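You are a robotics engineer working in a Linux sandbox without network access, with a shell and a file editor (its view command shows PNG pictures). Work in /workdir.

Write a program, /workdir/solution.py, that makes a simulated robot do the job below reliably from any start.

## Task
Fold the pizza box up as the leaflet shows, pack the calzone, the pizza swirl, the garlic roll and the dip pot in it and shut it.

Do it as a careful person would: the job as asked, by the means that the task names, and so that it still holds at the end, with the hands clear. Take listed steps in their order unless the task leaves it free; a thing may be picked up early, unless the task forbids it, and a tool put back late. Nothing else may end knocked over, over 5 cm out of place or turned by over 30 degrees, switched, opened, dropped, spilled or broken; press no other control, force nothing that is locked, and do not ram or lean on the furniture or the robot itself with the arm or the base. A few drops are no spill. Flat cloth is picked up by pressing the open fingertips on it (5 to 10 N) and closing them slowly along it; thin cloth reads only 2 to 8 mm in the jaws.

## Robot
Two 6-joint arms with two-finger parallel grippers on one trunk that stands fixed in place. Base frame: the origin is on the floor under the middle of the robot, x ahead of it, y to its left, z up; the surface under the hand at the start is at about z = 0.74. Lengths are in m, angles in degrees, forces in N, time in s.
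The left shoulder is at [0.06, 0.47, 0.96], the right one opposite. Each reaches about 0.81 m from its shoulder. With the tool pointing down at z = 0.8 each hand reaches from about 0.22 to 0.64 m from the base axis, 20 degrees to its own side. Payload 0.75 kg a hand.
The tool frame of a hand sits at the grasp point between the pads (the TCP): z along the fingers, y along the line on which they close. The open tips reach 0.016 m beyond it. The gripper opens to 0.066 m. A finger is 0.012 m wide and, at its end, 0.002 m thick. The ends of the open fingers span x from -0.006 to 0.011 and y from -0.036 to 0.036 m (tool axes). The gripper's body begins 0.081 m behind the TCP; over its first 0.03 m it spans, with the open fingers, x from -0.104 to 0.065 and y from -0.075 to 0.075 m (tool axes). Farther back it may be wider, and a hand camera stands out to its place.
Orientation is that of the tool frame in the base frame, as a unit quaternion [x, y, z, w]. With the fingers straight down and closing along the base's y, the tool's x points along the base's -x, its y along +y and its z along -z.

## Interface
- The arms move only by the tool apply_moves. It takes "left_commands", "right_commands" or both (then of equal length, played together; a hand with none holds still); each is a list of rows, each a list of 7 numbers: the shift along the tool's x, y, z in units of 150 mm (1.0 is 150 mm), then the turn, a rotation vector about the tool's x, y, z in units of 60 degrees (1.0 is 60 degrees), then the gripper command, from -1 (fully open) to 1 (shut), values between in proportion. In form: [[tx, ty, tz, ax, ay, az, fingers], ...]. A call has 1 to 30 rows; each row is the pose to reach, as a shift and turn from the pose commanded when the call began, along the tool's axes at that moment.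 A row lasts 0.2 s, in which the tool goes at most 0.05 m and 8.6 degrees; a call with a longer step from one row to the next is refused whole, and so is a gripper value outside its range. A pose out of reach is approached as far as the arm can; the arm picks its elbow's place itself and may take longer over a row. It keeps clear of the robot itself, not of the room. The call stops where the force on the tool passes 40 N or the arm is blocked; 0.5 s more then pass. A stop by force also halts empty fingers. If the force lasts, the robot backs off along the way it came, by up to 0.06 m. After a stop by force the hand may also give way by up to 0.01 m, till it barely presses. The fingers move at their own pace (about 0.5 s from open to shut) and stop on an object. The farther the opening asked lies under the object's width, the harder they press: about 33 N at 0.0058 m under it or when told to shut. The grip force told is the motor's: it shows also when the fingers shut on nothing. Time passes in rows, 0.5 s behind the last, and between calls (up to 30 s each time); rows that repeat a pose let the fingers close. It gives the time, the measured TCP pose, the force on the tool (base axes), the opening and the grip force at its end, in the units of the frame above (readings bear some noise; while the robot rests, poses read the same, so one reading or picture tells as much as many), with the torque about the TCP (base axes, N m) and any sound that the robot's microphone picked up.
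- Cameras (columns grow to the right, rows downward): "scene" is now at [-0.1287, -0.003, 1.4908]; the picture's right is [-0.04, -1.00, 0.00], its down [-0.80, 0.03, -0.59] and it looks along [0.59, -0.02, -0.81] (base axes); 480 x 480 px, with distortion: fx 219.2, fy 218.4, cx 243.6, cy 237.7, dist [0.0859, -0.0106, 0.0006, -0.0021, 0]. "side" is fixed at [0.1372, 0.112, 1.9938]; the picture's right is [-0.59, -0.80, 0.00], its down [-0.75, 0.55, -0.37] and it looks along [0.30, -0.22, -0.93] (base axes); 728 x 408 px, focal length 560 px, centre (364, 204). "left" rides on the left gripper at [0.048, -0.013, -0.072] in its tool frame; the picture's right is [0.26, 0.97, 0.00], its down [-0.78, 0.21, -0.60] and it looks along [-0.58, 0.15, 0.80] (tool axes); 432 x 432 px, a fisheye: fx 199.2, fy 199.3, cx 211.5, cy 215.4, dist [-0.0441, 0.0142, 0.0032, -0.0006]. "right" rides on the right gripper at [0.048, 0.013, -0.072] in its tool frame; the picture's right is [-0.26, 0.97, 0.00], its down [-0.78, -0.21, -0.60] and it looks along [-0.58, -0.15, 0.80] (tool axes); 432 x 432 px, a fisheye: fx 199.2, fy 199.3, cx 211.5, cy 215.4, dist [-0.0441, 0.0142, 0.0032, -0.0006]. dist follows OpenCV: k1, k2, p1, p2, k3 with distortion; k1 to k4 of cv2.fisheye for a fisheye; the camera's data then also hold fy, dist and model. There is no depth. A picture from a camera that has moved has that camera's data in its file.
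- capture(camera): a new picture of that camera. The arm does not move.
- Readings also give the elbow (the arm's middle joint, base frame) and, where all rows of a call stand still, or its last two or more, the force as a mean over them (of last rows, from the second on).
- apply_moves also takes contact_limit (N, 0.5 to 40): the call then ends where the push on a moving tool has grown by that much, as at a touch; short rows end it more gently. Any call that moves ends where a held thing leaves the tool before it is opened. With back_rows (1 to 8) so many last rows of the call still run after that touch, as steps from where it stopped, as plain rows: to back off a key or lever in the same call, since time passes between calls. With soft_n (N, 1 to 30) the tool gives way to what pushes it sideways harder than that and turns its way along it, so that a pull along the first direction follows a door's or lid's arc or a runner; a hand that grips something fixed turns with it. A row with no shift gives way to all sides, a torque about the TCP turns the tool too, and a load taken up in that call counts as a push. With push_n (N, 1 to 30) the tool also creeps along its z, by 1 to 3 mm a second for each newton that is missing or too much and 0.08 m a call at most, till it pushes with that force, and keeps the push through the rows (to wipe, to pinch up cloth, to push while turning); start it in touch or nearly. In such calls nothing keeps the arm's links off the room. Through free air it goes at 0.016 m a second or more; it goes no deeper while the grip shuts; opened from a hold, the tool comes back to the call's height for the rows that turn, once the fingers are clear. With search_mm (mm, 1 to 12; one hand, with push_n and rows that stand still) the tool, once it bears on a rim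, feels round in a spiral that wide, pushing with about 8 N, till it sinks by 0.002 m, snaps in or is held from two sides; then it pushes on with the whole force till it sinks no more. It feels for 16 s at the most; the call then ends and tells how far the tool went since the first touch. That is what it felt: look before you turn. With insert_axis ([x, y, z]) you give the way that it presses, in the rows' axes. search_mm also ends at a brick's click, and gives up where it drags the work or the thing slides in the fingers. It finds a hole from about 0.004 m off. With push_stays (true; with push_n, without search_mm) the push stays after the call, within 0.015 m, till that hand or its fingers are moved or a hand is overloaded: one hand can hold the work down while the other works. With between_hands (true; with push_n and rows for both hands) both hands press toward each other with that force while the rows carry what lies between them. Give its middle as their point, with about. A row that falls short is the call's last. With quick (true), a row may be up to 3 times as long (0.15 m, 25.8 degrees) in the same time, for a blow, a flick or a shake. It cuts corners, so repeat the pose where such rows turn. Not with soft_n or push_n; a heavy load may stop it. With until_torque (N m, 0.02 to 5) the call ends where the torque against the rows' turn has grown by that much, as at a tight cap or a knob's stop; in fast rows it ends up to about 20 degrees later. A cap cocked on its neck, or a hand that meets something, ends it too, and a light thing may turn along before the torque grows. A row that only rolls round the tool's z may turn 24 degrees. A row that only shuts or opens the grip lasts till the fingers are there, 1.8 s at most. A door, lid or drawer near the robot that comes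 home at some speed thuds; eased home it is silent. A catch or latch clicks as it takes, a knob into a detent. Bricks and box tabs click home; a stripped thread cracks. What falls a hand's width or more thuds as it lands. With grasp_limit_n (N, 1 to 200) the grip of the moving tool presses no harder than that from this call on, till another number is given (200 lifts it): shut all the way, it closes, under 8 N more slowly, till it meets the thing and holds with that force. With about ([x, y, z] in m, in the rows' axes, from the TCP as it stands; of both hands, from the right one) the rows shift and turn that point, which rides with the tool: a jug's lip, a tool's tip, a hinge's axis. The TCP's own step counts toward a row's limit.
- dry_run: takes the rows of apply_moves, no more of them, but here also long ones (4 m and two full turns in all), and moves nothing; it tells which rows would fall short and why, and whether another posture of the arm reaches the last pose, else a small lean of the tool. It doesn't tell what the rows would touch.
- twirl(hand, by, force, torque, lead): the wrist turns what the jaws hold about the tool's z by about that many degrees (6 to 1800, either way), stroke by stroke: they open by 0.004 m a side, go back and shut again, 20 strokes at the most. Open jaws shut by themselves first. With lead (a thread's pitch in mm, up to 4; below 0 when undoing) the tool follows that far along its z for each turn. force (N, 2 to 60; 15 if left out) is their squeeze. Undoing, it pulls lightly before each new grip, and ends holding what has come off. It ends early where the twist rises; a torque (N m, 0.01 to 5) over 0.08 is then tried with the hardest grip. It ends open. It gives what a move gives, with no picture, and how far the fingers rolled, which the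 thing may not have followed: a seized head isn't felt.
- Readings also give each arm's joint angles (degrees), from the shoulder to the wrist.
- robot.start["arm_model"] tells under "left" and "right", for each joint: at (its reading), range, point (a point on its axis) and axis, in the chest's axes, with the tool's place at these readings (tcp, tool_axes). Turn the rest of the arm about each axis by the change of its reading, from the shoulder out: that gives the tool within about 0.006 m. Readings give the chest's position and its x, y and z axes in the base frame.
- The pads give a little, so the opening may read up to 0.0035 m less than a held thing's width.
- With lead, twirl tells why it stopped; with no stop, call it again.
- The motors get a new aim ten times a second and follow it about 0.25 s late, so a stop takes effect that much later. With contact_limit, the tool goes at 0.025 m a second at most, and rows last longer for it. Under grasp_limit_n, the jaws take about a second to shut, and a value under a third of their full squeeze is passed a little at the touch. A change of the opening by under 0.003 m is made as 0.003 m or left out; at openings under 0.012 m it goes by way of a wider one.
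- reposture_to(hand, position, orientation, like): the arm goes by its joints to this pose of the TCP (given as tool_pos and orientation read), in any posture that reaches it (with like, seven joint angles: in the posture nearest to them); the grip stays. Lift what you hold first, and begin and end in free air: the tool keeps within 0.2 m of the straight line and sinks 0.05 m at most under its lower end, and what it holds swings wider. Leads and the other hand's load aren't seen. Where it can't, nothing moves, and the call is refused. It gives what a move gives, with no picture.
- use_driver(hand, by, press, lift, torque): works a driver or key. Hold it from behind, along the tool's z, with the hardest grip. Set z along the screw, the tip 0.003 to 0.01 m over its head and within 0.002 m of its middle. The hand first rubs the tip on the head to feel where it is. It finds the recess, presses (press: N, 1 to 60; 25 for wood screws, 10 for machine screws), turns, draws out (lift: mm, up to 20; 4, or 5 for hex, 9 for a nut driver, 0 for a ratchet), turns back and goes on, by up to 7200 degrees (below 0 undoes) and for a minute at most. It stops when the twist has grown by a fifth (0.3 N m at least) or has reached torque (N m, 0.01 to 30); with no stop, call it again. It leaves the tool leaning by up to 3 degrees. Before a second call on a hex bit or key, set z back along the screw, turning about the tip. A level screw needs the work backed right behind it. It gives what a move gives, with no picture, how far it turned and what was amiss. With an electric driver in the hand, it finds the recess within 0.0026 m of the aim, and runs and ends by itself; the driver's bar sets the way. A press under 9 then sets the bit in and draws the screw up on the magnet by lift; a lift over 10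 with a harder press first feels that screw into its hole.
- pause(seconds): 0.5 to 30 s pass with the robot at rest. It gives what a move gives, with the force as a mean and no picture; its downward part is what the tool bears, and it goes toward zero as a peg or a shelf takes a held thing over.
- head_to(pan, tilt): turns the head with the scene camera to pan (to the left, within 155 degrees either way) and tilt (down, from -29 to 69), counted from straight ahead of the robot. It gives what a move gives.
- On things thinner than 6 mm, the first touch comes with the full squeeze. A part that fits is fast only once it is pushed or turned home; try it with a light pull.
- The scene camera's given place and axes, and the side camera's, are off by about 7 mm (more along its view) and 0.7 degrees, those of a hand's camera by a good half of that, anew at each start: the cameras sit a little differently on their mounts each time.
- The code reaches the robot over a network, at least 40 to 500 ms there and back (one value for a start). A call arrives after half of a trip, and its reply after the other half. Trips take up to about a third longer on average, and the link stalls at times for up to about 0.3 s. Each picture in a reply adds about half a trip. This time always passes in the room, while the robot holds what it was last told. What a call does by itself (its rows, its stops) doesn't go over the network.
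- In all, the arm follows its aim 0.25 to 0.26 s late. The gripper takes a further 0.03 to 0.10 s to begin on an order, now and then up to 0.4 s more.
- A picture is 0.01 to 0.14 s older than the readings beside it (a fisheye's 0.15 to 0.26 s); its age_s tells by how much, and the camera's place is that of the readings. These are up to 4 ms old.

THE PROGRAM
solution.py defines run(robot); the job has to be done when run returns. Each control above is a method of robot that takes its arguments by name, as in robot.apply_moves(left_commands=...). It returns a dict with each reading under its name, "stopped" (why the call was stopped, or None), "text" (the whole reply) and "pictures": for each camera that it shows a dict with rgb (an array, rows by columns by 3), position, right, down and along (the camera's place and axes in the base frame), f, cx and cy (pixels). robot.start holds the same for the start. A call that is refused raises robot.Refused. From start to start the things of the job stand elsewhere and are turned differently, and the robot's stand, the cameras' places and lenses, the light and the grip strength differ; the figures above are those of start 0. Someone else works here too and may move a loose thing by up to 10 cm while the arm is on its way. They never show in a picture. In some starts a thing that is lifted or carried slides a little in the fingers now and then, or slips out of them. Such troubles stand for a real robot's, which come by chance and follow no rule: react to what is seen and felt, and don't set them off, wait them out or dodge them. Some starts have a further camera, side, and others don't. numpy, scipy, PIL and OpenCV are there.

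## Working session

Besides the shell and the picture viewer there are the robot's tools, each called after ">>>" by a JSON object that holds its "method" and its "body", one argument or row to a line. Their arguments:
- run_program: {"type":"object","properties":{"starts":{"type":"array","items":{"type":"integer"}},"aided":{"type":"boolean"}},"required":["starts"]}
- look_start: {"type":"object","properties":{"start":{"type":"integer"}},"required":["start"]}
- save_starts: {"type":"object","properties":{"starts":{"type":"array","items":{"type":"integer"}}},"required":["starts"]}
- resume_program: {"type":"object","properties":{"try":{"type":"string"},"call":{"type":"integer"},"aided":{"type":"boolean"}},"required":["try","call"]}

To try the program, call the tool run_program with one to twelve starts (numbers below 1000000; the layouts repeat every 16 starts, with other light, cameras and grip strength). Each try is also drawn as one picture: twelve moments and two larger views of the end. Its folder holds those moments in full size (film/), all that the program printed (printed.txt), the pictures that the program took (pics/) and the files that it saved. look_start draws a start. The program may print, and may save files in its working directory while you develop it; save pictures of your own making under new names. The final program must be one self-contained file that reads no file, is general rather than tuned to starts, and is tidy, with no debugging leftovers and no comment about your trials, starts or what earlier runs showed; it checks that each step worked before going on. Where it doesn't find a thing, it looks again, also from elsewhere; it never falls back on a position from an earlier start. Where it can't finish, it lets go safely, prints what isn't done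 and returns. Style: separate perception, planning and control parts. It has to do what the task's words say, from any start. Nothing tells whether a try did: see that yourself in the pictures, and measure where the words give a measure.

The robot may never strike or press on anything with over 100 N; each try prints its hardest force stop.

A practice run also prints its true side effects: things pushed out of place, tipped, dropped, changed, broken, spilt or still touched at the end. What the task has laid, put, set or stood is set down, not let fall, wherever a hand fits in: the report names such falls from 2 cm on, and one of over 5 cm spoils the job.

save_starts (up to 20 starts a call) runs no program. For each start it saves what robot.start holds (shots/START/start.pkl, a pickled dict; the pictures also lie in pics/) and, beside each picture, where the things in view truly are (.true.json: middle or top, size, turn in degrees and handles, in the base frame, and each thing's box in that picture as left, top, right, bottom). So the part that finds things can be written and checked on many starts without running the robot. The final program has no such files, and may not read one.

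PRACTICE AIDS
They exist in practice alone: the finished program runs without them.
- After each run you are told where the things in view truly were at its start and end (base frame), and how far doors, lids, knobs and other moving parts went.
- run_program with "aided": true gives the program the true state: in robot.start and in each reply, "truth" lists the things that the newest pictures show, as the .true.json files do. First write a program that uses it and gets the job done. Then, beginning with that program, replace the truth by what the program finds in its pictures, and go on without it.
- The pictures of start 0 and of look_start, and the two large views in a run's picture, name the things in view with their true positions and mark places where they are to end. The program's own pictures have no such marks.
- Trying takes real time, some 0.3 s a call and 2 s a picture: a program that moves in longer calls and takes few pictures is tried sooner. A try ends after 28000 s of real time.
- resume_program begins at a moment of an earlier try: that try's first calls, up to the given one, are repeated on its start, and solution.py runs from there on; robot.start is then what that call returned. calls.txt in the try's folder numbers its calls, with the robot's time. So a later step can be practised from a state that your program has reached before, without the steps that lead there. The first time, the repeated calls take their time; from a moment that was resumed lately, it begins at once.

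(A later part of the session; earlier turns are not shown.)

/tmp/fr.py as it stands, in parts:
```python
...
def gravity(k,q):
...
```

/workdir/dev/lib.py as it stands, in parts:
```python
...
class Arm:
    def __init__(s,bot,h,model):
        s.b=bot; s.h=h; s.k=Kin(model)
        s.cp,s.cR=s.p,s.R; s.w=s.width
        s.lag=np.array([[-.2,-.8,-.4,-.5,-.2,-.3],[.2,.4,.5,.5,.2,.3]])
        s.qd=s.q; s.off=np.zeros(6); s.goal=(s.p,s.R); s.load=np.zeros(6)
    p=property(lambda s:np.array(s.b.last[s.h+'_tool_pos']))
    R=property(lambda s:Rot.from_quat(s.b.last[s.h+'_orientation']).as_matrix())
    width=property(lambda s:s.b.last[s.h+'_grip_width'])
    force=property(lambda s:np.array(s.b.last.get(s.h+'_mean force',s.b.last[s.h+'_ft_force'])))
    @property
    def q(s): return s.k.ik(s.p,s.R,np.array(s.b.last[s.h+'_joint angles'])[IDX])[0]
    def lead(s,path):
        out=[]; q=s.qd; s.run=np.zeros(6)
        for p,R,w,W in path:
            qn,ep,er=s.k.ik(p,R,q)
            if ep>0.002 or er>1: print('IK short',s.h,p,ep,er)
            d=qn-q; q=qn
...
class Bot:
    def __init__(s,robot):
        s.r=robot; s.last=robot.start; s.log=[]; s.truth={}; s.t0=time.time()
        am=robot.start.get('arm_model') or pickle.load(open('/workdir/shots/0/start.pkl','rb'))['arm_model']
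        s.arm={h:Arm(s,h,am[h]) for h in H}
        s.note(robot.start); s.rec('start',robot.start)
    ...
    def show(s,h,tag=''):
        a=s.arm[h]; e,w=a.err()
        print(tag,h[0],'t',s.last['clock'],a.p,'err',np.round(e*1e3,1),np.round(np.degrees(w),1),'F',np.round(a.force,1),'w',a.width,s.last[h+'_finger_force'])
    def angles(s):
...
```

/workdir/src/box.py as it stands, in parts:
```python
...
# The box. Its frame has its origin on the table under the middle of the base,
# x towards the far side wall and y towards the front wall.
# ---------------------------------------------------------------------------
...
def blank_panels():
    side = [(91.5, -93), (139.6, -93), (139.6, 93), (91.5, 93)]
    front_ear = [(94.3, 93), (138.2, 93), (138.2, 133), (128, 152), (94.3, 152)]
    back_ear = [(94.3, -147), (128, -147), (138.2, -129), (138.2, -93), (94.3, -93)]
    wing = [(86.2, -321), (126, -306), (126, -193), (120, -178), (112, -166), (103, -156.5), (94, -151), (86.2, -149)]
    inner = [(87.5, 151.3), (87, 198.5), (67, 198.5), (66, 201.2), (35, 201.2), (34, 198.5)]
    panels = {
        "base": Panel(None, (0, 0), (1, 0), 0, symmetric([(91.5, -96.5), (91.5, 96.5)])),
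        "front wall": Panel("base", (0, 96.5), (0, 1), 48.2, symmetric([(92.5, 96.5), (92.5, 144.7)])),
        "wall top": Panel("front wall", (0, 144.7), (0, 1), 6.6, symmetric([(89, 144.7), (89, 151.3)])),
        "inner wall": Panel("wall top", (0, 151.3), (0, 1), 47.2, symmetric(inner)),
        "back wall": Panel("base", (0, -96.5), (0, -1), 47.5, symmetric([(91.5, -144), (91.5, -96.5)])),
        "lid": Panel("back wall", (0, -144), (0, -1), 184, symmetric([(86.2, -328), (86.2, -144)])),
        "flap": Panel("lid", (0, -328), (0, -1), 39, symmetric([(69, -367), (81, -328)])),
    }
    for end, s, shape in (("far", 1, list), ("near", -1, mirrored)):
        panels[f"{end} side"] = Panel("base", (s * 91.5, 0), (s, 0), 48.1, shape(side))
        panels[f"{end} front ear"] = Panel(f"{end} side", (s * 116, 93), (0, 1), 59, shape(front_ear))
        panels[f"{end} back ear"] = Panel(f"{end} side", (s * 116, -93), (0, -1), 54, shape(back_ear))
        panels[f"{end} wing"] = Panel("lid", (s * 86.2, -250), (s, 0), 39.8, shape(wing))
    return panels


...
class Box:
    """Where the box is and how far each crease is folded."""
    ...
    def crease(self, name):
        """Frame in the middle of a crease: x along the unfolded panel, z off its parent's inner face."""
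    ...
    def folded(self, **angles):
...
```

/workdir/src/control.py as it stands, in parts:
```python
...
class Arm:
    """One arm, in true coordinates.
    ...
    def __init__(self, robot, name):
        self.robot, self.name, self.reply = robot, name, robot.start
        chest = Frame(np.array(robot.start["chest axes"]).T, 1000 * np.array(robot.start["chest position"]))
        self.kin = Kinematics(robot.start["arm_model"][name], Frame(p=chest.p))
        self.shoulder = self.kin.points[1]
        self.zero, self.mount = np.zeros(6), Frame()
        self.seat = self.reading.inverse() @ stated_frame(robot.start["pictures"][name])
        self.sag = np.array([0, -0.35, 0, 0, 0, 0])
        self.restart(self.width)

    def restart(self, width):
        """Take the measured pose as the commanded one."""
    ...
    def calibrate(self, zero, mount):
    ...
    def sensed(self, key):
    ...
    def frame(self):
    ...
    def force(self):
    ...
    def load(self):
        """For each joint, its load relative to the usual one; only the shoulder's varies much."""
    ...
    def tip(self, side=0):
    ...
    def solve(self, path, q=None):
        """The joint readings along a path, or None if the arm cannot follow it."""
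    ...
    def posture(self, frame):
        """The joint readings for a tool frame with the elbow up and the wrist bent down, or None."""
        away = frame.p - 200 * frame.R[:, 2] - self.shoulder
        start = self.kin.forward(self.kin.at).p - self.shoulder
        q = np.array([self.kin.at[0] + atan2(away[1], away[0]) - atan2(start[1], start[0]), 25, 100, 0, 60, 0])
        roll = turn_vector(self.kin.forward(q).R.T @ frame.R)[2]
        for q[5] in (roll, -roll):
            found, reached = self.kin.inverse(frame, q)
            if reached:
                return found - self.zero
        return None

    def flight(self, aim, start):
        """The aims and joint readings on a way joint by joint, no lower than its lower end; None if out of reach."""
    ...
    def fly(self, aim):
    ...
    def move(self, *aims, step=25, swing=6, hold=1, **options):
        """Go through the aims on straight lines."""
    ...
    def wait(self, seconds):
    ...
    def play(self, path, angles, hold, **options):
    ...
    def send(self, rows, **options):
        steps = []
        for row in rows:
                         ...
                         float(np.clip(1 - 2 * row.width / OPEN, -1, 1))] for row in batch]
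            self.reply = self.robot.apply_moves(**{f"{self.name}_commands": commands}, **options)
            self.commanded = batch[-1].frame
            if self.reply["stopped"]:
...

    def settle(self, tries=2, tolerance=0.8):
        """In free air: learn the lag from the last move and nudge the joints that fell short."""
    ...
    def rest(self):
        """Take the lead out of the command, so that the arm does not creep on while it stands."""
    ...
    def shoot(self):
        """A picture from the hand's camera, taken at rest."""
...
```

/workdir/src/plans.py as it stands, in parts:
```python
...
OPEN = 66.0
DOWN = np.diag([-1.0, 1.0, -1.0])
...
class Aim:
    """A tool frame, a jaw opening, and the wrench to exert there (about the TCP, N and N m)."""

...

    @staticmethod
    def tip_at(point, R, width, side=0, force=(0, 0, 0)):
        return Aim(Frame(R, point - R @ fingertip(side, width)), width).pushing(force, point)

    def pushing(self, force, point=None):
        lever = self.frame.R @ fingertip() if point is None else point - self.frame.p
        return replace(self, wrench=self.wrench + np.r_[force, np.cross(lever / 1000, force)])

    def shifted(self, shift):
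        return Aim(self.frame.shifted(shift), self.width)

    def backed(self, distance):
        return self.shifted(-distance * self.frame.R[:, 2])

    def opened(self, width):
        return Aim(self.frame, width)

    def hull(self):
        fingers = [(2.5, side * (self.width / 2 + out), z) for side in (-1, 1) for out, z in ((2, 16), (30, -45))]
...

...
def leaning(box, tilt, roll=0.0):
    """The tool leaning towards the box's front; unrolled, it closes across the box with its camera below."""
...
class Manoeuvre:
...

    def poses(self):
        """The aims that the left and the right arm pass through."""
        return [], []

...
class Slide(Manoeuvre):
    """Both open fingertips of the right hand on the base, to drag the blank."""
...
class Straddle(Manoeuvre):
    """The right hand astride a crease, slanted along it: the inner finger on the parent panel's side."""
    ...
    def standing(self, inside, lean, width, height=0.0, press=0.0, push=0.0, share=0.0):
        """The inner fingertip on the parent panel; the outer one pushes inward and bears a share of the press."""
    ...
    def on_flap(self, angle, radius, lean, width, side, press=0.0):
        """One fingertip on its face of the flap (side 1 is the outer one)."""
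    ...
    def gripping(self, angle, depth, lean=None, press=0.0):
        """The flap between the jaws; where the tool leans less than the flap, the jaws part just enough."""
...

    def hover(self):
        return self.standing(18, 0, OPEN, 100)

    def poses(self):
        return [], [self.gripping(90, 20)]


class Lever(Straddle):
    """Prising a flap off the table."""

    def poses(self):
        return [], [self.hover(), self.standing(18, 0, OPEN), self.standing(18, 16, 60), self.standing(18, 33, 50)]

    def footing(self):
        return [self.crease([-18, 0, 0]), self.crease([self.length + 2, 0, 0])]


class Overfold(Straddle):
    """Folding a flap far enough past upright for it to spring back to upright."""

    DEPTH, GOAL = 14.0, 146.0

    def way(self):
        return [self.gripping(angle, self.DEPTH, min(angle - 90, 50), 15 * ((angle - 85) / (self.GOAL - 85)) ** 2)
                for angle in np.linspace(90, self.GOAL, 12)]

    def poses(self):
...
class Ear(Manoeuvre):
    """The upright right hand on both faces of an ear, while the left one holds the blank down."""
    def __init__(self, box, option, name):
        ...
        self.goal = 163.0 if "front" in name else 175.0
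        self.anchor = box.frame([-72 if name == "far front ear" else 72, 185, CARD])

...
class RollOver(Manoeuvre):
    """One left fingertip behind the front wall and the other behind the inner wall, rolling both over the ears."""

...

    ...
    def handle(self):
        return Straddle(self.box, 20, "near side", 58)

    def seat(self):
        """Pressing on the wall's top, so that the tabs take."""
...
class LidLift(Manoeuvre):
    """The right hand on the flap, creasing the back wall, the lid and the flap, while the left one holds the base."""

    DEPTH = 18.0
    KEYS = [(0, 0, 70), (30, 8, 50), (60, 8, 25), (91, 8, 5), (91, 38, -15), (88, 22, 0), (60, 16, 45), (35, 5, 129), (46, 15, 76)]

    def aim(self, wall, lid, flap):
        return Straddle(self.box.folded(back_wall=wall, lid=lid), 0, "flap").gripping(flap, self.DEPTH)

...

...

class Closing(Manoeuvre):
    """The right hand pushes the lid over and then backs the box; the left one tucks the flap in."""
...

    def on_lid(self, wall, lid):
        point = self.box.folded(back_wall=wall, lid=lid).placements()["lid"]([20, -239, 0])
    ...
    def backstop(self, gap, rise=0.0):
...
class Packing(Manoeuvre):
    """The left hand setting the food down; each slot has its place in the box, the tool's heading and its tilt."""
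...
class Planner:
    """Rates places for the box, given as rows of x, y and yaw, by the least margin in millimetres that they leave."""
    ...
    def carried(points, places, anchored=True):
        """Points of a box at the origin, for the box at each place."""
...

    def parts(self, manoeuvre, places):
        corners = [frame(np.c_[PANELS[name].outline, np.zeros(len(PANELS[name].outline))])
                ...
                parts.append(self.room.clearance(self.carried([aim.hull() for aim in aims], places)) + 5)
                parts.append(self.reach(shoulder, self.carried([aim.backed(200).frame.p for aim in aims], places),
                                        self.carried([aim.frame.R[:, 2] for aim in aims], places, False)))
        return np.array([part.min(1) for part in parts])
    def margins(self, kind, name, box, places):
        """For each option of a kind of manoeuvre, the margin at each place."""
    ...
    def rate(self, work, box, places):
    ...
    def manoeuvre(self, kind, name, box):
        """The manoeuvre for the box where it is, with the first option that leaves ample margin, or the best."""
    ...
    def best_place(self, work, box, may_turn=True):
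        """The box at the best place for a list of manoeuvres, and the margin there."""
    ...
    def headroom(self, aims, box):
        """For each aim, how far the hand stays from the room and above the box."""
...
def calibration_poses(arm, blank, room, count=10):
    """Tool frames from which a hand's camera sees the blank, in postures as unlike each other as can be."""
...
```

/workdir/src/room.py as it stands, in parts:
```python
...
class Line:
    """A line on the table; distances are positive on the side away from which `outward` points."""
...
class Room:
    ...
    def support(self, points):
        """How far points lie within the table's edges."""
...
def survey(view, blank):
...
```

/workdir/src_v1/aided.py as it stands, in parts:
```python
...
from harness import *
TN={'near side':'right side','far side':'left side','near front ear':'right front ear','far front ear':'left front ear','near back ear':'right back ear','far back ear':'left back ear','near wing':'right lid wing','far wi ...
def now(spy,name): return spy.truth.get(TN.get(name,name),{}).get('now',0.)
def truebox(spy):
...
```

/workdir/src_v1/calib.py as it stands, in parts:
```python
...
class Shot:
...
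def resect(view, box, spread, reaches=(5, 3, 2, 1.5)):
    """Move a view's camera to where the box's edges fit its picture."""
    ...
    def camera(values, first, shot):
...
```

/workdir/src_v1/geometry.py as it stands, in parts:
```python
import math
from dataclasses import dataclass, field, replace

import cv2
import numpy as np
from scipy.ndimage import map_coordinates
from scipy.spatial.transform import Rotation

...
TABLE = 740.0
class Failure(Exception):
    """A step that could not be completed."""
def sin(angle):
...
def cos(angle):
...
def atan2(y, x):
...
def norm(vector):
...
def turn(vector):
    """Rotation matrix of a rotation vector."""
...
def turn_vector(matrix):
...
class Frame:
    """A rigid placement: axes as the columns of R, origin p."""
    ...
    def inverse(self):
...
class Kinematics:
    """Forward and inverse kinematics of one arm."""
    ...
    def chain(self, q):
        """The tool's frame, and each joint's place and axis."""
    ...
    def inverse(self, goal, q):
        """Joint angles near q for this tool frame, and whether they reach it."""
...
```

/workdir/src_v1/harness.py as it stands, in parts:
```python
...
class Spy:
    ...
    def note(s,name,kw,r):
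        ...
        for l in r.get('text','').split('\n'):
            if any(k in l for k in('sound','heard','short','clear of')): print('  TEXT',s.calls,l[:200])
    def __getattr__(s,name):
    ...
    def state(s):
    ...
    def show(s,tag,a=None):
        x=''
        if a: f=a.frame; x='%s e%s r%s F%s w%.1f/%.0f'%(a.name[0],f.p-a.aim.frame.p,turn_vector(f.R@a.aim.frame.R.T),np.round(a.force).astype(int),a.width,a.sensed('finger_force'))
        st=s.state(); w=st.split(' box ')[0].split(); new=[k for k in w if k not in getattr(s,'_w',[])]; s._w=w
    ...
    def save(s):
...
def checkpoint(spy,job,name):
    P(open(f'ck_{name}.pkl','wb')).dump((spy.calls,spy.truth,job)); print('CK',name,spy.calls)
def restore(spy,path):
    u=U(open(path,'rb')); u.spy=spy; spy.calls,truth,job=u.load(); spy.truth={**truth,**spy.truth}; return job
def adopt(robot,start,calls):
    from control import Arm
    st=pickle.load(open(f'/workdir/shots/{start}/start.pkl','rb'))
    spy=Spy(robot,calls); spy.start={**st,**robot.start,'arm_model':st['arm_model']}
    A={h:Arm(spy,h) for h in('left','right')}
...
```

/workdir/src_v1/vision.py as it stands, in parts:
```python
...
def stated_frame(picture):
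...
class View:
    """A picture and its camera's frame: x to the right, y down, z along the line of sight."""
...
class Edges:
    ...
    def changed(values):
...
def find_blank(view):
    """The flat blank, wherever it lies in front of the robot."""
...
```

```bash
cd /workdir; cat > src/job.py <<'E'
from control import *
from food import *

# ---------------------------------------------------------------------------
# Control: moving about, looking, and shifting the box
# ---------------------------------------------------------------------------


class Workplace:
    """The two arms, what is known of the room and the box, and the moves that every step needs."""

    def __init__(self, robot):
        self.robot = robot
        self.arms = self.left, self.right = Arm(robot, "left"), Arm(robot, "right")
        self.box = self.room = self.planner = self.eye = None
        self.holding = False

    def parking(self, arm):
        return Aim.tip_at(np.array([330, 490 * np.sign(arm.shoulder[1]), TABLE + 280]), DOWN, OPEN)

    def scene(self):
        picture = self.robot.capture(camera="scene")["pictures"]["scene"]
        return View(picture, self.eye or stated_frame(picture))

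    def discover(self):
        """Find the blank and the room with the scene camera."""
        for pan, tilt in ((-12, 54), (0, 48), (-25, 58)):
            self.robot.head_to(pan=pan, tilt=tilt)
            self.eye = None
            view = self.scene()
            self.box = find_blank(view)
            count, share = support(self.box, [view])
            if count > 150 and share > 0.6:
                self.room = survey(view, self.box)
                self.planner = Planner(self.room, [arm.shoulder for arm in self.arms])
                return view
        raise Failure("the flat box is not in sight")

    def prepare(self):
        """Survey the table, and calibrate the arms and the cameras on the flat blank."""
        for arm in self.arms:
            arm.fly(self.parking(arm))
        for _ in range(3):
            self.discover()
            shots = []
            for arm in self.arms:
                shots.append([])
                for aim in calibration_poses(arm, self.box, self.room):
                    self.travel(arm, aim)
                    arm.settle(0)
                    shots[-1].append(arm.shoot())
                self.park(arm)
            view = self.scene()
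            if norm(find_blank(view).place - self.box.place) > 4:
                continue
            fits, blank, agreeing = calibrate(shots, self.box)
            if agreeing >= 0.7:
                for arm, fit in zip(self.arms, fits):
                    arm.calibrate(*fit)
                view.frame = blank.frame @ self.box.frame.inverse() @ view.frame
                resect(view, blank, [10] * 3 + [0.7] * 3)
                self.box, self.eye = blank, view.frame
                self.room = self.planner.room = survey(view, blank)
                return
        raise Failure("the cameras' pictures of the blank do not agree")

    def travel(self, arm, aim):
        """Fly to an aim, by way of higher points where the direct way is not clear."""
        def raised(end, height):
            return end.shifted(Z * max(0, TABLE + height - end.frame.p[2])).opened(aim.width)

        needed, best = min(25, self.planner.headroom([arm.aim, aim], self.box).min() - 5), (-np.inf, None)
        routes = [[]] + [[raised(arm.aim, height), raised(aim, height)] for height in (140, 210, 290)]
        for route in routes + [[route[0], self.parking(arm).opened(aim.width), route[1]] for route in routes[1:]]:
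            path, angles = [], [arm.wanted]
            for point in route + [aim]:
                leg = arm.flight(point, angles[-1])
                if leg is None:
                    break
                path, angles = path + leg[0], angles + leg[1]
            else:
                best = max(best, (self.planner.headroom(path, self.box).min(), (path, angles[1:])), key=lambda way: way[0])
                if best[0] >= needed:
                    break
        if best[0] < min(needed, 0):
            raise Failure(f"the {arm.name} arm has no clear way to {np.round(aim.frame.p)}")
        arm.play(*best[1], 0)

    def park(self, arm):
        if norm(arm.aim.frame.p - self.parking(arm).frame.p) > 30:
            self.travel(arm, self.parking(arm))

    def withdraw(self, arm):
        """Let go of whatever the hand holds or presses, and back out along the fingers."""
        if norm(arm.aim.frame.p - self.parking(arm).frame.p) > 30:
            arm.restart(arm.aim.width)
            arm.move(arm.aim.opened(min(OPEN, arm.width + 16) if arm.width > 1 else 0), hold=3)
            for way in ([arm.aim.backed(30), arm.aim.backed(60).shifted(Z * 30)], [arm.aim.shifted(Z * 60)], []):
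                if way and arm.solve(way):
                    return arm.move(*way)

    def clear(self):
        """Both hands off the work and out of the scene camera's way."""
        self.holding = False
        for arm in self.arms:
            self.withdraw(arm)
        for arm in self.arms:
            self.park(arm)

    def look(self, arm, creases=None):
        """Update the box from a hand's camera; `creases` gives the range of each angle that may have changed."""
        view = arm.view()
        found = track(self.box, [view], creases or {})
        if found is None:
            found = track(self.box, [view], creases or {}, wide=True)
        if found is None:
            self.clear()
            found = track(self.box, [self.scene()], creases or {}, wide=True)
            if found is not None:
                self.box = found
            raise Failure("the box is not where it was")
        self.box = found

    def approach(self, arm, kind, name=None, creases=None, work=None, hover=lambda plan: plan.hover()):
        """Get the box to a place that suits a manoeuvre and the hand over it; the manoeuvre, from a fresh look."""
        work = [(kind, name)] if work is None else work
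        for _ in range(5):
            self.station(work)
            self.travel(arm, hover(self.planner.manoeuvre(kind, name, self.box)))
            arm.settle(0)
            before = self.box
            self.look(arm, creases)
            if norm((self.box.place - before.place) * [1, 1, 3]) < 45 and self.better_place(work) is None:
                return self.planner.manoeuvre(kind, name, self.box)
        raise Failure("the box does not stay where it is needed")

    def handles(self):
        return [name for name in ("near side", "far side") if self.box.angles[name] > 65]

    def better_place(self, work, held=False):
        """The box at a place that suits the work clearly better than its own, if that leaves little margin."""
        margin = self.planner.rate(work, self.box, self.box.place[None])[0] if work else np.inf
        if margin < (Planner.AMPLE if held else 12):
            goal, best = self.planner.best_place(work, self.box, held or bool(self.handles()))
            if best > margin + (3 if held else 7):
                return goal
        return None

    def station(self, work):
        """Move the box if the work cannot well be done where it is."""
        goal = self.better_place(work)
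        if goal is None:
            return
        self.unhold()
        self.park(self.left)
        if self.handles():
            ends = np.array([self.box.place, goal.place])
            name = max(self.handles(), key=lambda name: self.planner.margins(Straddle, name, self.box, ends).min(1).max())
            grip = self.approach(self.right, Straddle, name, work=[])
            self.pinch(grip, 20, 0)
            self.right.reach(Straddle(goal, grip.option, name).gripping(90, 20))
            self.box = goal
            self.unpinch()
        else:
            self.slide(self.approach(self.right, Slide, work=[]), Slide(goal, 0))

    def slide(self, start, goal):
        arm = self.right
        arm.reach(start.aim().shifted(Z * 8))
        arm.move(start.aim(), start.aim(18), step=3, hold=3)
        arm.move(goal.aim(18), step=8, hold=2)
        arm.move(goal.aim(), goal.aim().shifted(Z * 5), goal.hover())
        self.box = goal.box

    def pinch(self, grip, depth, lean):
        """Take a raised flap between the right hand's fingers, bringing it in line with them."""
        arm, angle, radius = self.right, self.box.angles[grip.name], grip.length - depth

        def around(angle, play):
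            return grip.on_flap(angle, radius, lean, CARD + depth * sin(abs(90 + lean - angle)) + play, -1)

        wide = around(angle, 20)
        wide = wide.shifted(-10 * grip.outer * wide.frame.R[:, 1])
        arm.reach(wide.backed(depth + 15))
        arm.reach(wide, step=12)
        arm.move(*[around(a, 4) for a in np.linspace(angle, 90 + lean, 5)], around(90 + lean, 0).opened(0),
                 hold=4, grasp_limit_n=200)
        if arm.sensed("finger_force") < 15:
            arm.grip(14, 3)
            arm.grip(0, 5)
        self.check_pinch()

    def check_pinch(self):
        if not 0.8 < self.right.width < 7:
            raise Failure("the right hand does not hold the card")

    def unpinch(self):
        self.right.move(self.right.aim.opened(24), hold=4)
        self.right.move(self.right.aim.backed(60))

    def hold(self, aim, press):
        """Keep the box in place with the left hand's shut fingers."""
        self.travel(self.left, aim.shifted(Z * 80))
        self.left.reach(aim.shifted(Z * 8))
        self.left.move(aim, aim.pushing(-Z * press), step=3, hold=2)
        self.holding = True

    def unhold(self):
        if self.holding:
            self.left.move(self.left.aim.shifted(Z * 3), self.left.aim.shifted(Z * 80))
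            self.holding = False


# ---------------------------------------------------------------------------
# Control: the steps of the job
# ---------------------------------------------------------------------------

EARS = ("near back ear", "far back ear", "near front ear", "far front ear")
FRONT = {"front wall": (0, 100), "wall top": (0, 90), "inner wall": (0, 100)}
LID = {"back wall": (0, 95), "lid": (0, 95), "flap": (20, 120)}


def loose_creases(name):
    """The creases that may change while a flap is folded."""
    creases = {name: (0, 105)}
    if name.endswith("side"):
        end = name.split()[0]
        creases |= {f"{end} front ear": (-60, 15), f"{end} back ear": (-60, 15), f"{end} wing": (0, 20)}
    return creases


class Job(Workplace):
    """Each step looks at what is there, does what is still missing and looks again."""

    def lever(self, plan):
        """With the inner fingertip as the pivot, draw the flap's edge up along the outer finger."""
        arm, angle = self.right, self.box.angles[plan.name]
        low, flat = angle < 8, angle < 3
        reach = plan.length * cos(angle) + CARD / 2 * sin(angle)
        inside = min(18, OPEN - 4 - reach)
        width, floor = reach + inside + 4, plan.length + 1 if low else 20
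        lean, press, share = -atan2(CARD, width) if low else -1.5, 22, 0.3 * flat
        arm.reach(plan.standing(inside, lean, width, 12 + plan.length * sin(angle)))
        arm.reach(plan.standing(inside, lean, width, 6), step=10)
        arm.move(plan.standing(inside, lean, width), plan.standing(inside, lean, width, -1, press, 0, share), step=3, hold=3)
        press *= np.clip(28 / max(arm.force[2], 1), 0.9, 1.6)
        arm.move(replace(plan.standing(inside, lean, width, -1, press, 4, share), width=floor), hold=5,
                 grasp_limit_n=13 if flat else 11)
        inside = min(inside, -plan.crease.inverse()(arm.tip(-plan.outer))[0])
        for lean in np.arange(0, 32.6, 2.5 if low else 4):
            press += -2.5 if norm(arm.force) > 30 else 2 if arm.force[2] < 18 else 0
            arm.move(replace(plan.standing(inside, lean, arm.width, -1, press, 4), width=floor), swing=1.3 if low else 2, hold=0)
            if arm.width < floor + 0.7:
                break
        width = min(OPEN, max(arm.width + 14, 50))
        arm.move(plan.standing(inside, lean, arm.width, 1), hold=0)
        arm.move(plan.standing(inside, lean, width, 2), plan.standing(inside, lean / 2, width, 8), step=4, hold=0)
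        arm.move(plan.standing(inside, 0, width, 15 + plan.length), hold=0)

    def overfold(self, name, seconds):
        arm = self.right
        goal = self.better_place([(Overfold, name)], held=True) or self.box
        plan = self.planner.manoeuvre(Overfold, name, goal)
        grip = Overfold(self.box, plan.option, name)
        self.travel(arm, grip.hover())
        self.pinch(grip, plan.DEPTH, -8)
        arm.move(plan.gripping(85, plan.DEPTH))
        self.box = goal
        self.check_pinch()
        arm.move(*plan.way())
        arm.wait(seconds)
        arm.move(*plan.way()[::-1])
        self.box.angles[name] = 88.0
        self.unpinch()

    def prise(self, name):
        """Lever a flap up until the fingers can take it."""
        for _ in range(9):
            plan = self.approach(self.right, Lever, name, loose_creases(name), None if self.box.angles[name] < 43 else [])
            if self.box.angles[name] >= 43:
                return
            self.lever(plan)
        raise Failure(f"the {name} does not come up")

    def fold_up(self, name):
        """Fold a side or a wing so that it stays upright."""
        self.park(self.left)
        for enough in (84, 84, 80, 76):
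            self.prise(name)
            if self.box.angles[name] >= enough:
                return
            self.overfold(name, 30 if name.endswith("side") else 20)
        raise Failure(f"the {name} does not stay upright")

    def turn_ear(self, name):
        arm, creases = self.right, {name: (-60, 110)}
        for enough in (76, 76, 70, 65):
            work = [(Ear, other) for other in (EARS[:3] if name in EARS[:3] else [name])]
            self.station(work)
            anchor = Ear(self.box, 0, name).hold()
            if not self.holding or norm(anchor.frame.p - self.left.aim.frame.p) > 25:
                self.unhold()
                self.park(arm)
                self.hold(self.approach(self.left, Ear, name, work=work, hover=lambda plan: plan.hold().shifted(Z * 90)).hold(), 10)
            plan = self.approach(arm, Ear, name, creases, [], lambda plan: self.ear_hover(plan, self.ear_roll(plan)))
            start, roll = self.box.angles[name], self.ear_roll(plan)
            if start >= enough:
                return
            twist, flip = roll % 180, roll - roll % 180
            self.travel(arm, self.ear_hover(plan, roll))
            arm.reach(plan.aim(start, 24, roll).shifted(Z * 24))
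            arm.reach(plan.aim(start, 24, roll), step=12)
            arm.move(*[plan.aim(start + twist * s, 24 - 16 * s, roll - twist * s) for s in (0.25, 0.5, 0.75, 1)],
                     plan.aim(start + twist, 0, flip), hold=4, grasp_limit_n=200)
            self.check_pinch()
            arm.move(*[plan.aim(a, 0, flip, 2) for a in np.linspace(start + twist, plan.goal, 28)[1:]], swing=8)
            arm.wait(4)
            arm.move(*[plan.aim(a, 0, flip) for a in np.linspace(plan.goal, 84, 12)[1:]], swing=8)
            self.box.angles[name] = 84.0
            self.unpinch()
        raise Failure(f"the {name} does not stay turned in")

    def ear_hover(self, plan, roll):
        return plan.aim(self.box.angles[plan.name], 24, roll).shifted(Z * 85)

    def ear_roll(self, plan):
        """The way round, and the twist at the start, with which the wrist can follow an ear all the way."""
        arm, start = self.right, self.box.angles[plan.name]
        for roll in (0, 180, 15, 195, 30, 210):
            q = arm.posture(plan.aim(start, 0, roll).frame)
            way = [plan.aim(a, 0, roll - roll % 180) for a in np.arange(start + roll % 180, plan.goal + 5, 10)]
            if q is not None and abs(q[5]) < 172 and arm.solve(way, q):
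                return roll
        raise Failure(f"the wrist cannot follow the {plan.name}")

    def front_locked(self):
        angles = self.box.angles
        return angles["front wall"] > 83 and angles["wall top"] + angles["inner wall"] > 168

    def roll_front(self):
        """Raise the front wall, roll the inner wall over the ears and press its tabs home."""
        left, right = self.arms
        self.unhold()
        for _ in range(4):
            self.park(left)
            grip = self.approach(right, Handle, "near side", FRONT)
            if self.front_locked():
                return
            plan = RollOver(self.planner.best_place([(RollOver, None)], self.box)[0], 0)
            self.pinch(grip, 22, 0)
            held, entry = plan.handle().gripping(90, 22), plan.entry()
            if self.box.angles["front wall"] < 42:
                right.move(right.aim.shifted(Z * plan.LIFT))
                right.reach(held.shifted(Z * plan.LIFT))
                self.box = replace(plan.box, frame=plan.box.frame.shifted(Z * plan.LIFT))
                self.check_pinch()
                self.travel(left, entry[0].shifted(plan.box.frame.R @ [0, 40, 40]))
                left.reach(*entry[:3], step=15)
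                right.move(held.shifted(Z * 45), step=12)
                left.move(entry[3], step=10)
            else:
                right.reach(held)
                self.box = plan.box
                self.travel(left, entry[0].shifted(Z * 40))
                left.reach(entry[1], entry[3], step=15)
            right.move(held, held.pushing(-Z * 8), step=10, hold=2)
            self.box = plan.box
            self.check_pinch()
            left.move(*[plan.aim(*key) for key in plan.KEYS], step=6, swing=3, hold=2, grasp_limit_n=200)
            left.grip(0)
            left.wait(6)
            left.move(left.aim.opened(30), hold=4)
            left.move(left.aim.shifted(Z * 70))
            self.box = plan.box.folded(front_wall=90, wall_top=81, inner_wall=98, **{ear: 90 for ear in EARS[2:]})
            self.hold(plan.seat(), 14)
            self.unhold()
            self.unpinch()
        raise Failure("the front wall does not lock")

    def lift_lid(self):
        """Crease the back wall, the lid and the flap, and leave the lid standing open."""
        arm, work = self.right, [(LidLift, None)]
        self.prise("flap")
        self.station(work)
        plan = self.approach(self.left, LidLift, work=work, hover=lambda plan: plan.hold().shifted(Z * 120))
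        self.hold(plan.hold(), 12)
        grip = self.approach(arm, Straddle, "flap", loose_creases("flap"), [])
        plan = LidLift(self.box, 0)
        self.pinch(Straddle(self.box, 0, "flap"), plan.DEPTH, -15)
        for before, key in zip(plan.KEYS, plan.KEYS[1:]):
            arm.move(*[plan.aim(*step) for step in np.linspace(before, key, 9)[1:]])
            self.check_pinch()
            if key in plan.DWELL:
                arm.wait(10)
        self.box = self.box.folded(back_wall=42, lid=14, flap=74, **{ear: 90 for ear in EARS[:2]})
        self.unpinch()
        self.unhold()
        self.park(arm)

    def pack(self, food):
        arm = self.left
        self.park(self.right)
        slot = self.approach(arm, Packing, creases=LID)
        place = self.locate(food)
        for _ in range(4):
            plan = Picking(arm, food, place)
            self.travel(arm, plan.hover())
            arm.settle(0)
            before, place = place, self.locate(food, place)
            if norm(place.p - before.p) < 15:
                break
        plan = Picking(arm, food, place)
        arm.reach(plan.aim().backed(35))
        arm.reach(plan.aim(), step=12)
        arm.grip(0, 9, grasp_limit_n=4)
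        self.check_food(food)
        arm.move(replace(arm.aim.shifted(Z * 75), width=0), step=15)
        width = arm.width
        self.travel(arm, slot.aim(food, plan.height + 70, 0, plan.tilt))
        self.check_food(food)
        arm.reach(slot.aim(food, plan.height + 12, 0, plan.tilt), step=15)
        arm.reach(slot.aim(food, plan.height + 1, 0, plan.tilt), step=6)
        arm.grip(min(width + 12, OPEN))
        arm.move(arm.aim.shifted(Z * 25), arm.aim.shifted(Z * 80), step=15)

    def check_food(self, food):
        if self.left.width < 25:
            raise Failure(f"the {food} is not in the fingers")

    def locate(self, food, guess=None):
        raise NotImplementedError

    def shut(self):
        left, right = self.arms
        plan = self.approach(left, Closing, creases=LID)
        wall, lid = self.box.angles["back wall"], self.box.angles["lid"]
        forward = self.box.frame.R[:, 1]
        self.hold(plan.hold(), 12)
        way = [plan.on_lid(angle, lid) for angle in np.linspace(wall, 90, 9)]
        self.travel(right, way[0].shifted(-forward * 70 + Z * 40))
        right.reach(way[0].shifted(-forward * 40))
        right.move(*way, *[plan.on_lid(90, angle) for angle in np.linspace(lid, 45, 5)[1:]])
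        left.move(left.aim.shifted(Z * 4), left.aim.shifted(forward * 60 + Z * 60))
        self.holding = False
        right.move(*[plan.on_lid(90, angle) for angle in (52, 60, 68)])
        right.rest()
        self.box = self.box.folded(back_wall=90, lid=67)
        left.reach(plan.corner(69, 74, 8, 62).shifted(forward * 40 + Z * 70))
        self.look(left, {"lid": (55, 80), "flap": (50, 100)})
        plan = Closing(self.box, 0)
        corner = plan.corner(self.box.angles["lid"] + 2, 74, 8, 62)
        left.reach(corner.shifted(forward * 3 + Z * 15))
        left.reach(corner, step=6)
        left.rest()
        right.move(right.aim.shifted(Z * 10 - forward * 10), plan.backstop(30, 40), plan.backstop(20))
        right.reach(plan.backstop(1), step=10)
        right.rest()
        for key in plan.TUCK:
            left.reach(plan.corner(*key), step=4, swing=3, hold=2)
        left.move(plan.corner(83, 90, 10, 45), plan.corner(84, 90, 8, 62), step=4, swing=3, hold=2)
        left.reach(plan.corner(90, 90, 8, 62), step=6, swing=3, hold=3)
        right.move(plan.backstop(25), plan.backstop(25, 100))
        left.move(left.aim.shifted(Z * 100))
        self.box = self.box.folded(lid=90, flap=88)
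        self.look(left, {"lid": (50, 100)})

    def steps(self):
        yield "survey the table", self.prepare
        for name in ("far side", "near side"):
            yield f"fold up the {name}", partial(self.fold_up, name)
        for name in EARS:
            yield f"turn in the {name}", partial(self.turn_ear, name)
        yield "lock the front wall", self.roll_front
        for name in ("far wing", "near wing"):
            yield f"fold the {name}", partial(self.fold_up, name)
        yield "raise the lid", self.lift_lid
        for food in Packing.SLOTS:
            yield f"pack the {food}", partial(self.pack, food)
        yield "shut the lid", self.shut
E
python - <<'E'
s=open('/workdir/src/geometry.py').read()
s=s.replace("from dataclasses import dataclass, field, replace\n","from dataclasses import dataclass, field, replace\nfrom functools import partial\n").replace("from scipy.ndimage import map_coordinates\n","")
open('/workdir/src/geometry.py','w').write(s)
s=open('/workdir/src/plans.py').read()
s=s.replace('''    def poses(self):
        return [], [self.aim()]
''','''    def hover(self):
        return self.aim().shifted(Z * 100)

    def poses(self):
        return [], [self.aim()]
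''')
s=s.replace('''class Lever(Straddle):''','''class Handle(Straddle):
    """The grip by which the box is lifted: near the front end of a side."""

    OPTIONS = (20,)

    def __init__(self, box, option, name):
        super().__init__(box, option, name, -58 if name == "near side" else 58)


class Lever(Straddle):''')
s=s.replace('''return Straddle(self.box, 20, "near side", 58)''','''return Handle(self.box, 20, "near side")''')
s=s.replace('''(46, 15, 76)]
''','''(46, 15, 76)]
    DWELL = (KEYS[4], KEYS[7])
''')
s=s.replace('''    def on_lid(self, wall, lid):''','''    def hover(self):
        return self.hold().backed(90)

    def on_lid(self, wall, lid):''')
s=s.replace('''    def poses(self):
        return [self.aim(food, height, 56) for food in self.SLOTS for height in (18, 90)], []
''','''    def hover(self):
        return Aim.tip_at(self.box.frame([0, 70, 130]), leaning(self.box, 10), OPEN)

    def poses(self):
        return [self.aim(food, height, 56) for food in self.SLOTS for height in (18, 90)], []


class Picking:
    """The left hand round a piece of food, tilted as it will be in the box, or more if it lies far away."""

    def __init__(self, arm, food, place):
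        self.place, self.height = place, 18.0
        away = place.p - arm.shoulder
        self.heading = atan2(away[1], away[0])
        if food == "calzone":
            self.heading += (atan2(place.R[1, 0], place.R[0, 0]) - self.heading + 90) % 180 - 90
        for self.tilt in range(Packing.SLOTS[food][3], 48, 2):
            if norm(self.aim().backed(200).frame.p - arm.shoulder) < 575:
                break

    def aim(self):
        return Aim(Frame(turn(Z * self.heading) @ turn(-Y * self.tilt) @ DOWN, self.place.p + Z * self.height), OPEN)

    def hover(self):
        return self.aim().backed(70).shifted(Z * 20)
''')
open('/workdir/src/plans.py','w').write(s)
E
echo "from room import *" > src/food.py
python - <<'E'
import sys; sys.path.insert(0,'/workdir/src')
from plans import *
b=Box(Frame(p=Z*TABLE)); print((b.crease('near side')@Frame(p=[0,58,0])).p, Handle(b,20,'near side').crease.p)
E
```

```text
[-91.5 -58.  741.5] [-91.5  58.  741.5]
```

```bash
cd /workdir; python - <<'E'
s=open('src/plans.py').read()
s=s.replace('''"""The grip by which the box is lifted: near the front end of a side."""''','''"""The grip by which the box is lifted: on the near side, level with its centre of gravity."""''').replace('-58 if name == "near side" else 58)','58)')
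open('src/plans.py','w').write(s)
E
cat > src/devjob.py <<'E'
from job import *
from aided import *
import traceback
class Dev(Job):
    ORACLE=True
    def note(self,*a):
        with open('detail.txt','a') as f: print('%d t%.0f'%(self.robot.calls,self.robot.clock),*a,file=f)
    def keep(self,kind,*data):
        with open('data.pkl','ab') as f: pickle.dump((kind,self.robot.calls,*data),f)
    def look(self,arm,creases=None):
        creases=creases or {}; view=arm.view(); t=truebox(self.robot)
        self.keep('look',arm.name,view.picture,view.frame,self.box,creases,t)
        d=t.place-self.box.place
        self.box=Box(t.frame,{**self.box.angles,**{n:t.angles[n] for n in creases}})
        self.note('look',arm.name[0],'at',t.place,'moved',d,{n:round(t.angles[n]) for n in creases})
    def locate(self,food,guess=None):
        view=self.left.view(); sc=self.scene()
        if guess is None and 'side' in self.robot.start['pictures']: self.robot.capture(camera='side')
        T={n:self.robot.truth[n] for n in Packing.SLOTS if n in self.robot.truth}; t=T[food]
        self.keep('food',food,view.picture,view.frame,sc.picture,sc.frame,T,self.room,self.box)
        return Frame(turn(Z*(t['yaw']+90*0)),[1000*t['centre'][0],1000*t['centre'][1],1000*t['foot_top_z'][0]])
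    def station(self,work):
        g=self.better_place(work)
        if g is not None: self.note('station',work[0][0].__name__,self.box.place,'->',g.place)
        super().station(work)
def drive(robot,resume=None,until=99,cls=Dev):
    spy=Spy(robot)
    if resume: job,first=restore(spy,'/workdir/runs/'+resume); job.__class__=cls
    else: job,first=cls(spy),0
    try:
        for k,(label,step) in enumerate(job.steps()):
            if k<first: continue
            if k>=until: break
            for attempt in range(2):
                try: step(); break
                except Failure as e:
                    print('FAIL',label,spy.calls,str(e)[:150],[f.name+':%d'%f.lineno for f in traceback.extract_tb(e.__traceback__)][1:4]); spy.show('state')
                    if attempt: return
                    job.clear()
            spy.show(label); job.note('done',label); checkpoint(spy,(job,k+1),str(k+1))
            if k==0: job.keep('room',job.room,job.box,job.eye,job.scene().picture); checkpoint(spy,(job,k+1),str(k+1))
    except Exception: print(traceback.format_exc()[-900:])
    finally:
        spy.log=[(c,n,k,{a:b for a,b in r.items() if a not in('pictures','arm_model')}) for c,n,k,r in spy.log]; spy.save()
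E
python - <<'E'
s=open('/workdir/src/harness.py').read()
s=s.replace("; print('CK',name,spy.calls)","")
s=s[:s.index('def adopt')]
s=s.replace("if any(k in l for k in('sound','heard','short','clear of')): print('  TEXT',s.calls,l[:200])","if any(k in l for k in('sound','heard','short','clear of')): print('  TEXT',s.calls,l[:110])")
open('/workdir/src/harness.py','w').write(s)
E
cat > /tmp/mock.py <<'E'
import sys,pickle,os; sys.path.insert(0,'/workdir/src')
from devjob import *
os.chdir('/tmp')
class Fake:
    class Refused(Exception): pass
    def __init__(s,st):
        s.start=st; s.state={k:v for k,v in st.items() if k not in('pictures','truth')}; s.t=0; s.calls=0; s.clock=0; s.held={'left':None,'right':None}
        chest=Frame(p=1000*np.array(st['chest position'])); s.kin={h:Kinematics(st['arm_model'][h],chest) for h in('left','right')}
    def apply_moves(s,**kw):
        s.calls+=1
        for h in('left','right'):
            rows=kw.get(h+'_commands')
            if not rows: continue
            assert len(rows)<=30
            f=Frame(Rotation.from_quat(s.state[h+'_orientation']).as_matrix(),1000*np.array(s.state[h+'_tool_pos'])); J=np.array(s.state[h+'_joint angles']); q=J[Kinematics.JOINTS]
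            for r in rows:
                g=f@Frame(turn(60*np.array(r[3:6])),150*np.array(r[:3])); q,ok=s.kin[h].inverse(g,q)
                if not ok: print('  mock: row out of reach',h,g.p.round())
            s.clock+=0.2*len(rows)+0.7
            J[Kinematics.JOINTS]=q; w=(1-r[6])*33
            s.state={**s.state,h+'_orientation':Rotation.from_matrix(g.R).as_quat(),h+'_tool_pos':g.p/1000,h+'_joint angles':J,h+'_grip_width':max(w,3 if h=='right' else 0)/1000,h+'_finger_force':30,h+'_ft_force':[0,0,22]}
        return {**s.state,'stopped':None,'text':''}
    def pause(s,seconds): s.clock+=seconds; return {**s.state,'stopped':None,'text':''}
class Mock(Job):
    def prepare(s):
        s.room,s.box=s.given; s.planner=Planner(s.room,[a.shoulder for a in s.arms])
        for a in s.arms: a.fly(s.parking(a))
        for a in s.arms:
            for aim in calibration_poses(a,s.box,s.room): s.travel(a,aim)
            s.park(a)
    def look(s,arm,creases=None): s.robot.clock+=1; s.looks+=1
    def lever(s,plan):
        super().lever(plan); s.box=s.box.folded(**{plan.name:s.box.angles[plan.name]+16})
        if plan.name.endswith('side'): s.box=s.box.folded(**{plan.name.replace('side',e):-30 for e in('front ear','back ear')})
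    def check_food(s,f): pass
    def locate(s,food,guess=None): return s.room.board_frame@Frame(turn(Z*(-90)),[-120+80*list(Packing.SLOTS).index(food),0,0])
    def station(s,work):
        if s.better_place(work) is not None: s.moves+=work[0][0].__name__[:2]+' '
        super().station(work)
R=pickle.load(open('/tmp/rooms.pkl','rb'))
R[5][0].leaflet=Line(np.array([630,-260.]),turn(Z*6)[:2,0]); R[10][0].leaflet=Line(np.array([520,-300.]),turn(Z*5)[:2,0])
for n in (list(map(int,sys.argv[1:])) or range(16)):
    st=pickle.load(open(f'/workdir/shots/{n}/start.pkl','rb')); f=Fake(st); j=Mock(f); j.given=R[n]; j.looks=0; j.moves=''; t0=time.time()
    for label,step in j.steps():
        try: step()
        except Failure as e: print(n,'FAIL',label,e,j.box.place.round(),[x.name+':%d'%x.lineno for x in traceback.extract_tb(e.__traceback__)][1:4]); break
    print(n,'calls',f.calls,'sim %.0f'%f.clock,'looks',j.looks,'moves',j.moves,'cpu %.0f'%(time.time()-t0))
E
python /tmp/mock.py 9 10 0
```

```text
9 calls 585 sim 1199 looks 48 moves Ea Li Pa  cpu 8
10 FAIL fold the far wing the right arm cannot reach [ 401. -577.  765.] [ 340. -326.    2.] ['fold_up:292', 'overfold:270', 'move:129']
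10 calls 349 sim 750 looks 31 moves Le Le Ea Ea Ha  cpu 9
0 FAIL turn in the near back ear the left arm has no clear way to [400. -79. 848.] [ 433. -280.   30.] ['turn_ear:304', 'approach:129', 'travel:86']
0 calls 159 sim 347 looks 12 moves Le Ea  cpu 12
```

```bash
cd /workdir; python - <<'E'
s=open('src/plans.py').read()
a=s.index('    @staticmethod\n    def reach('); b=s.index('    def parts(')
s=s[:a]+'''    @staticmethod
    def reach(shoulder, wrists, fingers, jaws):
        """The margin to the stretched and the folded arm and to the wrist's limits; `jaws` is None if they may flip."""
        def dot(a, b):
            return (a * b).sum(-1)

        def angle(a, b, axis):
            return np.abs(np.degrees(np.arctan2(dot(np.cross(a, b), axis), dot(a, b))))

        away = wrists - shoulder
        level, distance = np.hypot(away[..., 0], away[..., 1]), np.linalg.norm(away, axis=-1)
        slope = np.arctan2(away[..., 2], level) - np.arccos(np.clip((distance ** 2 - 3636) / (600 * distance), -1, 1))
        forearm = away * [1, 1, 0] * (np.cos(slope) / level)[..., None] + Z * np.sin(slope)[..., None]
        bend, pitch = np.degrees(np.arccos(np.clip(dot(forearm, fingers), -1, 1))), np.cross(forearm, fingers)
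        margins = [585 - distance, distance - 230, 3 * (bend - 7), 3 * (126 - bend), 150 - angle(np.cross(Z, away), pitch, forearm)]
        return np.minimum.reduce(margins + ([] if jaws is None else [2 * (170 - angle(pitch, jaws, fingers))]))

'''+s[b:]
s=s.replace('''                parts.append(self.reach(shoulder, self.carried([aim.backed(200).frame.p for aim in aims], places),
                                        self.carried([aim.frame.R[:, 2] for aim in aims], places, False)))''','''                fingers, jaws = (self.carried([aim.frame.R[:, i] for aim in aims], places, False) for i in (2, 1))
                wrists = self.carried([aim.backed(200).frame.p for aim in aims], places)
                parts.append(self.reach(shoulder, wrists, fingers, None if isinstance(manoeuvre, Ear) else jaws))''')
open('src/plans.py','w').write(s)
E
cat > /tmp/d.py <<'E'
import sys,pickle; sys.path.insert(0,'/workdir/src')
from job import *
np.set_printoptions(precision=0,suppress=True,linewidth=200)
st=pickle.load(open('/workdir/shots/0/start.pkl','rb'))
class Rb: start=st
L=Arm(Rb,'left'); R=pickle.load(open('/tmp/rooms.pkl','rb'))[0]
b=R[1].at([433,-280,30]).folded(near_side=88,far_side=88); P=Planner(R[0],[L.shoulder,L.shoulder*[1,-1,1]])
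a=Ear(b,0,'near back ear').hold().shifted(Z*90); print(L.posture(a.frame),norm(a.backed(200).frame.p-L.shoulder),P.headroom([a],b))
print(P.parts(Ear(replace(b,frame=Frame(p=Z*TABLE)),0,'near back ear'),b.place[None]).T)
E
python /tmp/d.py;  python /tmp/mock.py 10 0
```

```text
None 556.067782723082 [45.]
[[ 34.  59.  31.  32. 135.  93.]]
10 calls 671 sim 1349 looks 55 moves Le Le Ea Ea Ha Le Le Li Pa Cl  cpu 13
0 FAIL turn in the near back ear the left arm has no clear way to [400. -79. 848.] [ 433. -280.   30.] ['turn_ear:304', 'approach:129', 'travel:86']
0 calls 159 sim 346 looks 12 moves Le Ea  cpu 11
```

```bash
cd /workdir; python - <<'E'
s=open('src/control.py').read()
s=s.replace('''        q = np.array([self.kin.at[0] + atan2(away[1], away[0]) - atan2(start[1], start[0]), 25, 100, 0, 60, 0])
        roll = turn_vector(self.kin.forward(q).R.T @ frame.R)[2]
        for q[5] in (roll, -roll):
            found, reached = self.kin.inverse(frame, q)
            if reached:
                return found - self.zero
        return None
''','''        waist = self.kin.at[0] + (atan2(away[1], away[0]) - atan2(start[1], start[0])) * self.kin.axes[0][2]
        q = np.array([waist, 0, 90, 0, 0, 0.0])
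        q = self.kin.inverse(self.kin.forward(q).shifted(away + self.shoulder - self.kin.forward(q)(-200 * Z)), q)[0]
        for joint in (3, 4, 5):
            tool, _, axes = self.kin.chain(q)
            have, want = {3: (axes[4], np.cross(axes[3] * (axes[3] @ away), frame.R[:, 2])),
                          4: (tool.R[:, 2], frame.R[:, 2]), 5: (tool.R[:, 1], frame.R[:, 1])}[joint]
            q[joint] = (q[joint] + atan2(np.cross(have, want) @ axes[joint], have @ want) + 180) % 360 - 180
        found, reached = self.kin.inverse(frame, q)
        return found - self.zero if reached else None
''')
open('/tmp/try_control.py','w').write(s)
E
python - <<'E'
import sys,pickle; sys.path.insert(0,'/workdir/src')
from control import *
np.set_printoptions(precision=1,suppress=True,linewidth=200)
st=pickle.load(open('/workdir/shots/0/start.pkl','rb'))
class Rb: start=st
for h in('left','right'):
    a=Arm(Rb,h); t,p,ax=a.kin.chain(np.array([0,0,90,0,0,0.])); print(t.p,t.R[:,2],t.R[:,1],p.tolist().__repr__()[:0],p[[1,2,4]],ax)
E
```

```text
[ 619.4  470.1 1260.1] [1. 0. 0.] [-0.  1. -0.]  [[  60.   470.1  960. ]
 [ 119.5  470.1 1260. ]
 [ 419.6  470.2 1260. ]] [[ 0.  0. -1.]
 [-0.  1.  0.]
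 [-0.  1. -0.]
 [-1. -0.  0.]
 [-0.  1. -0.]
 [-1. -0.  0.]]
[ 619.3 -469.9 1260.2] [1. 0. 0.] [-0.  1.  0.]  [[  60.  -469.9  960. ]
 [ 119.6 -469.9 1260. ]
 [ 419.5 -469.9 1260. ]] [[ 0.  0.  1.]
 [-0.  1.  0.]
 [-0.  1.  0.]
 [ 1.  0.  0.]
 [-0.  1. -0.]
 [ 1.  0.  0.]]
```

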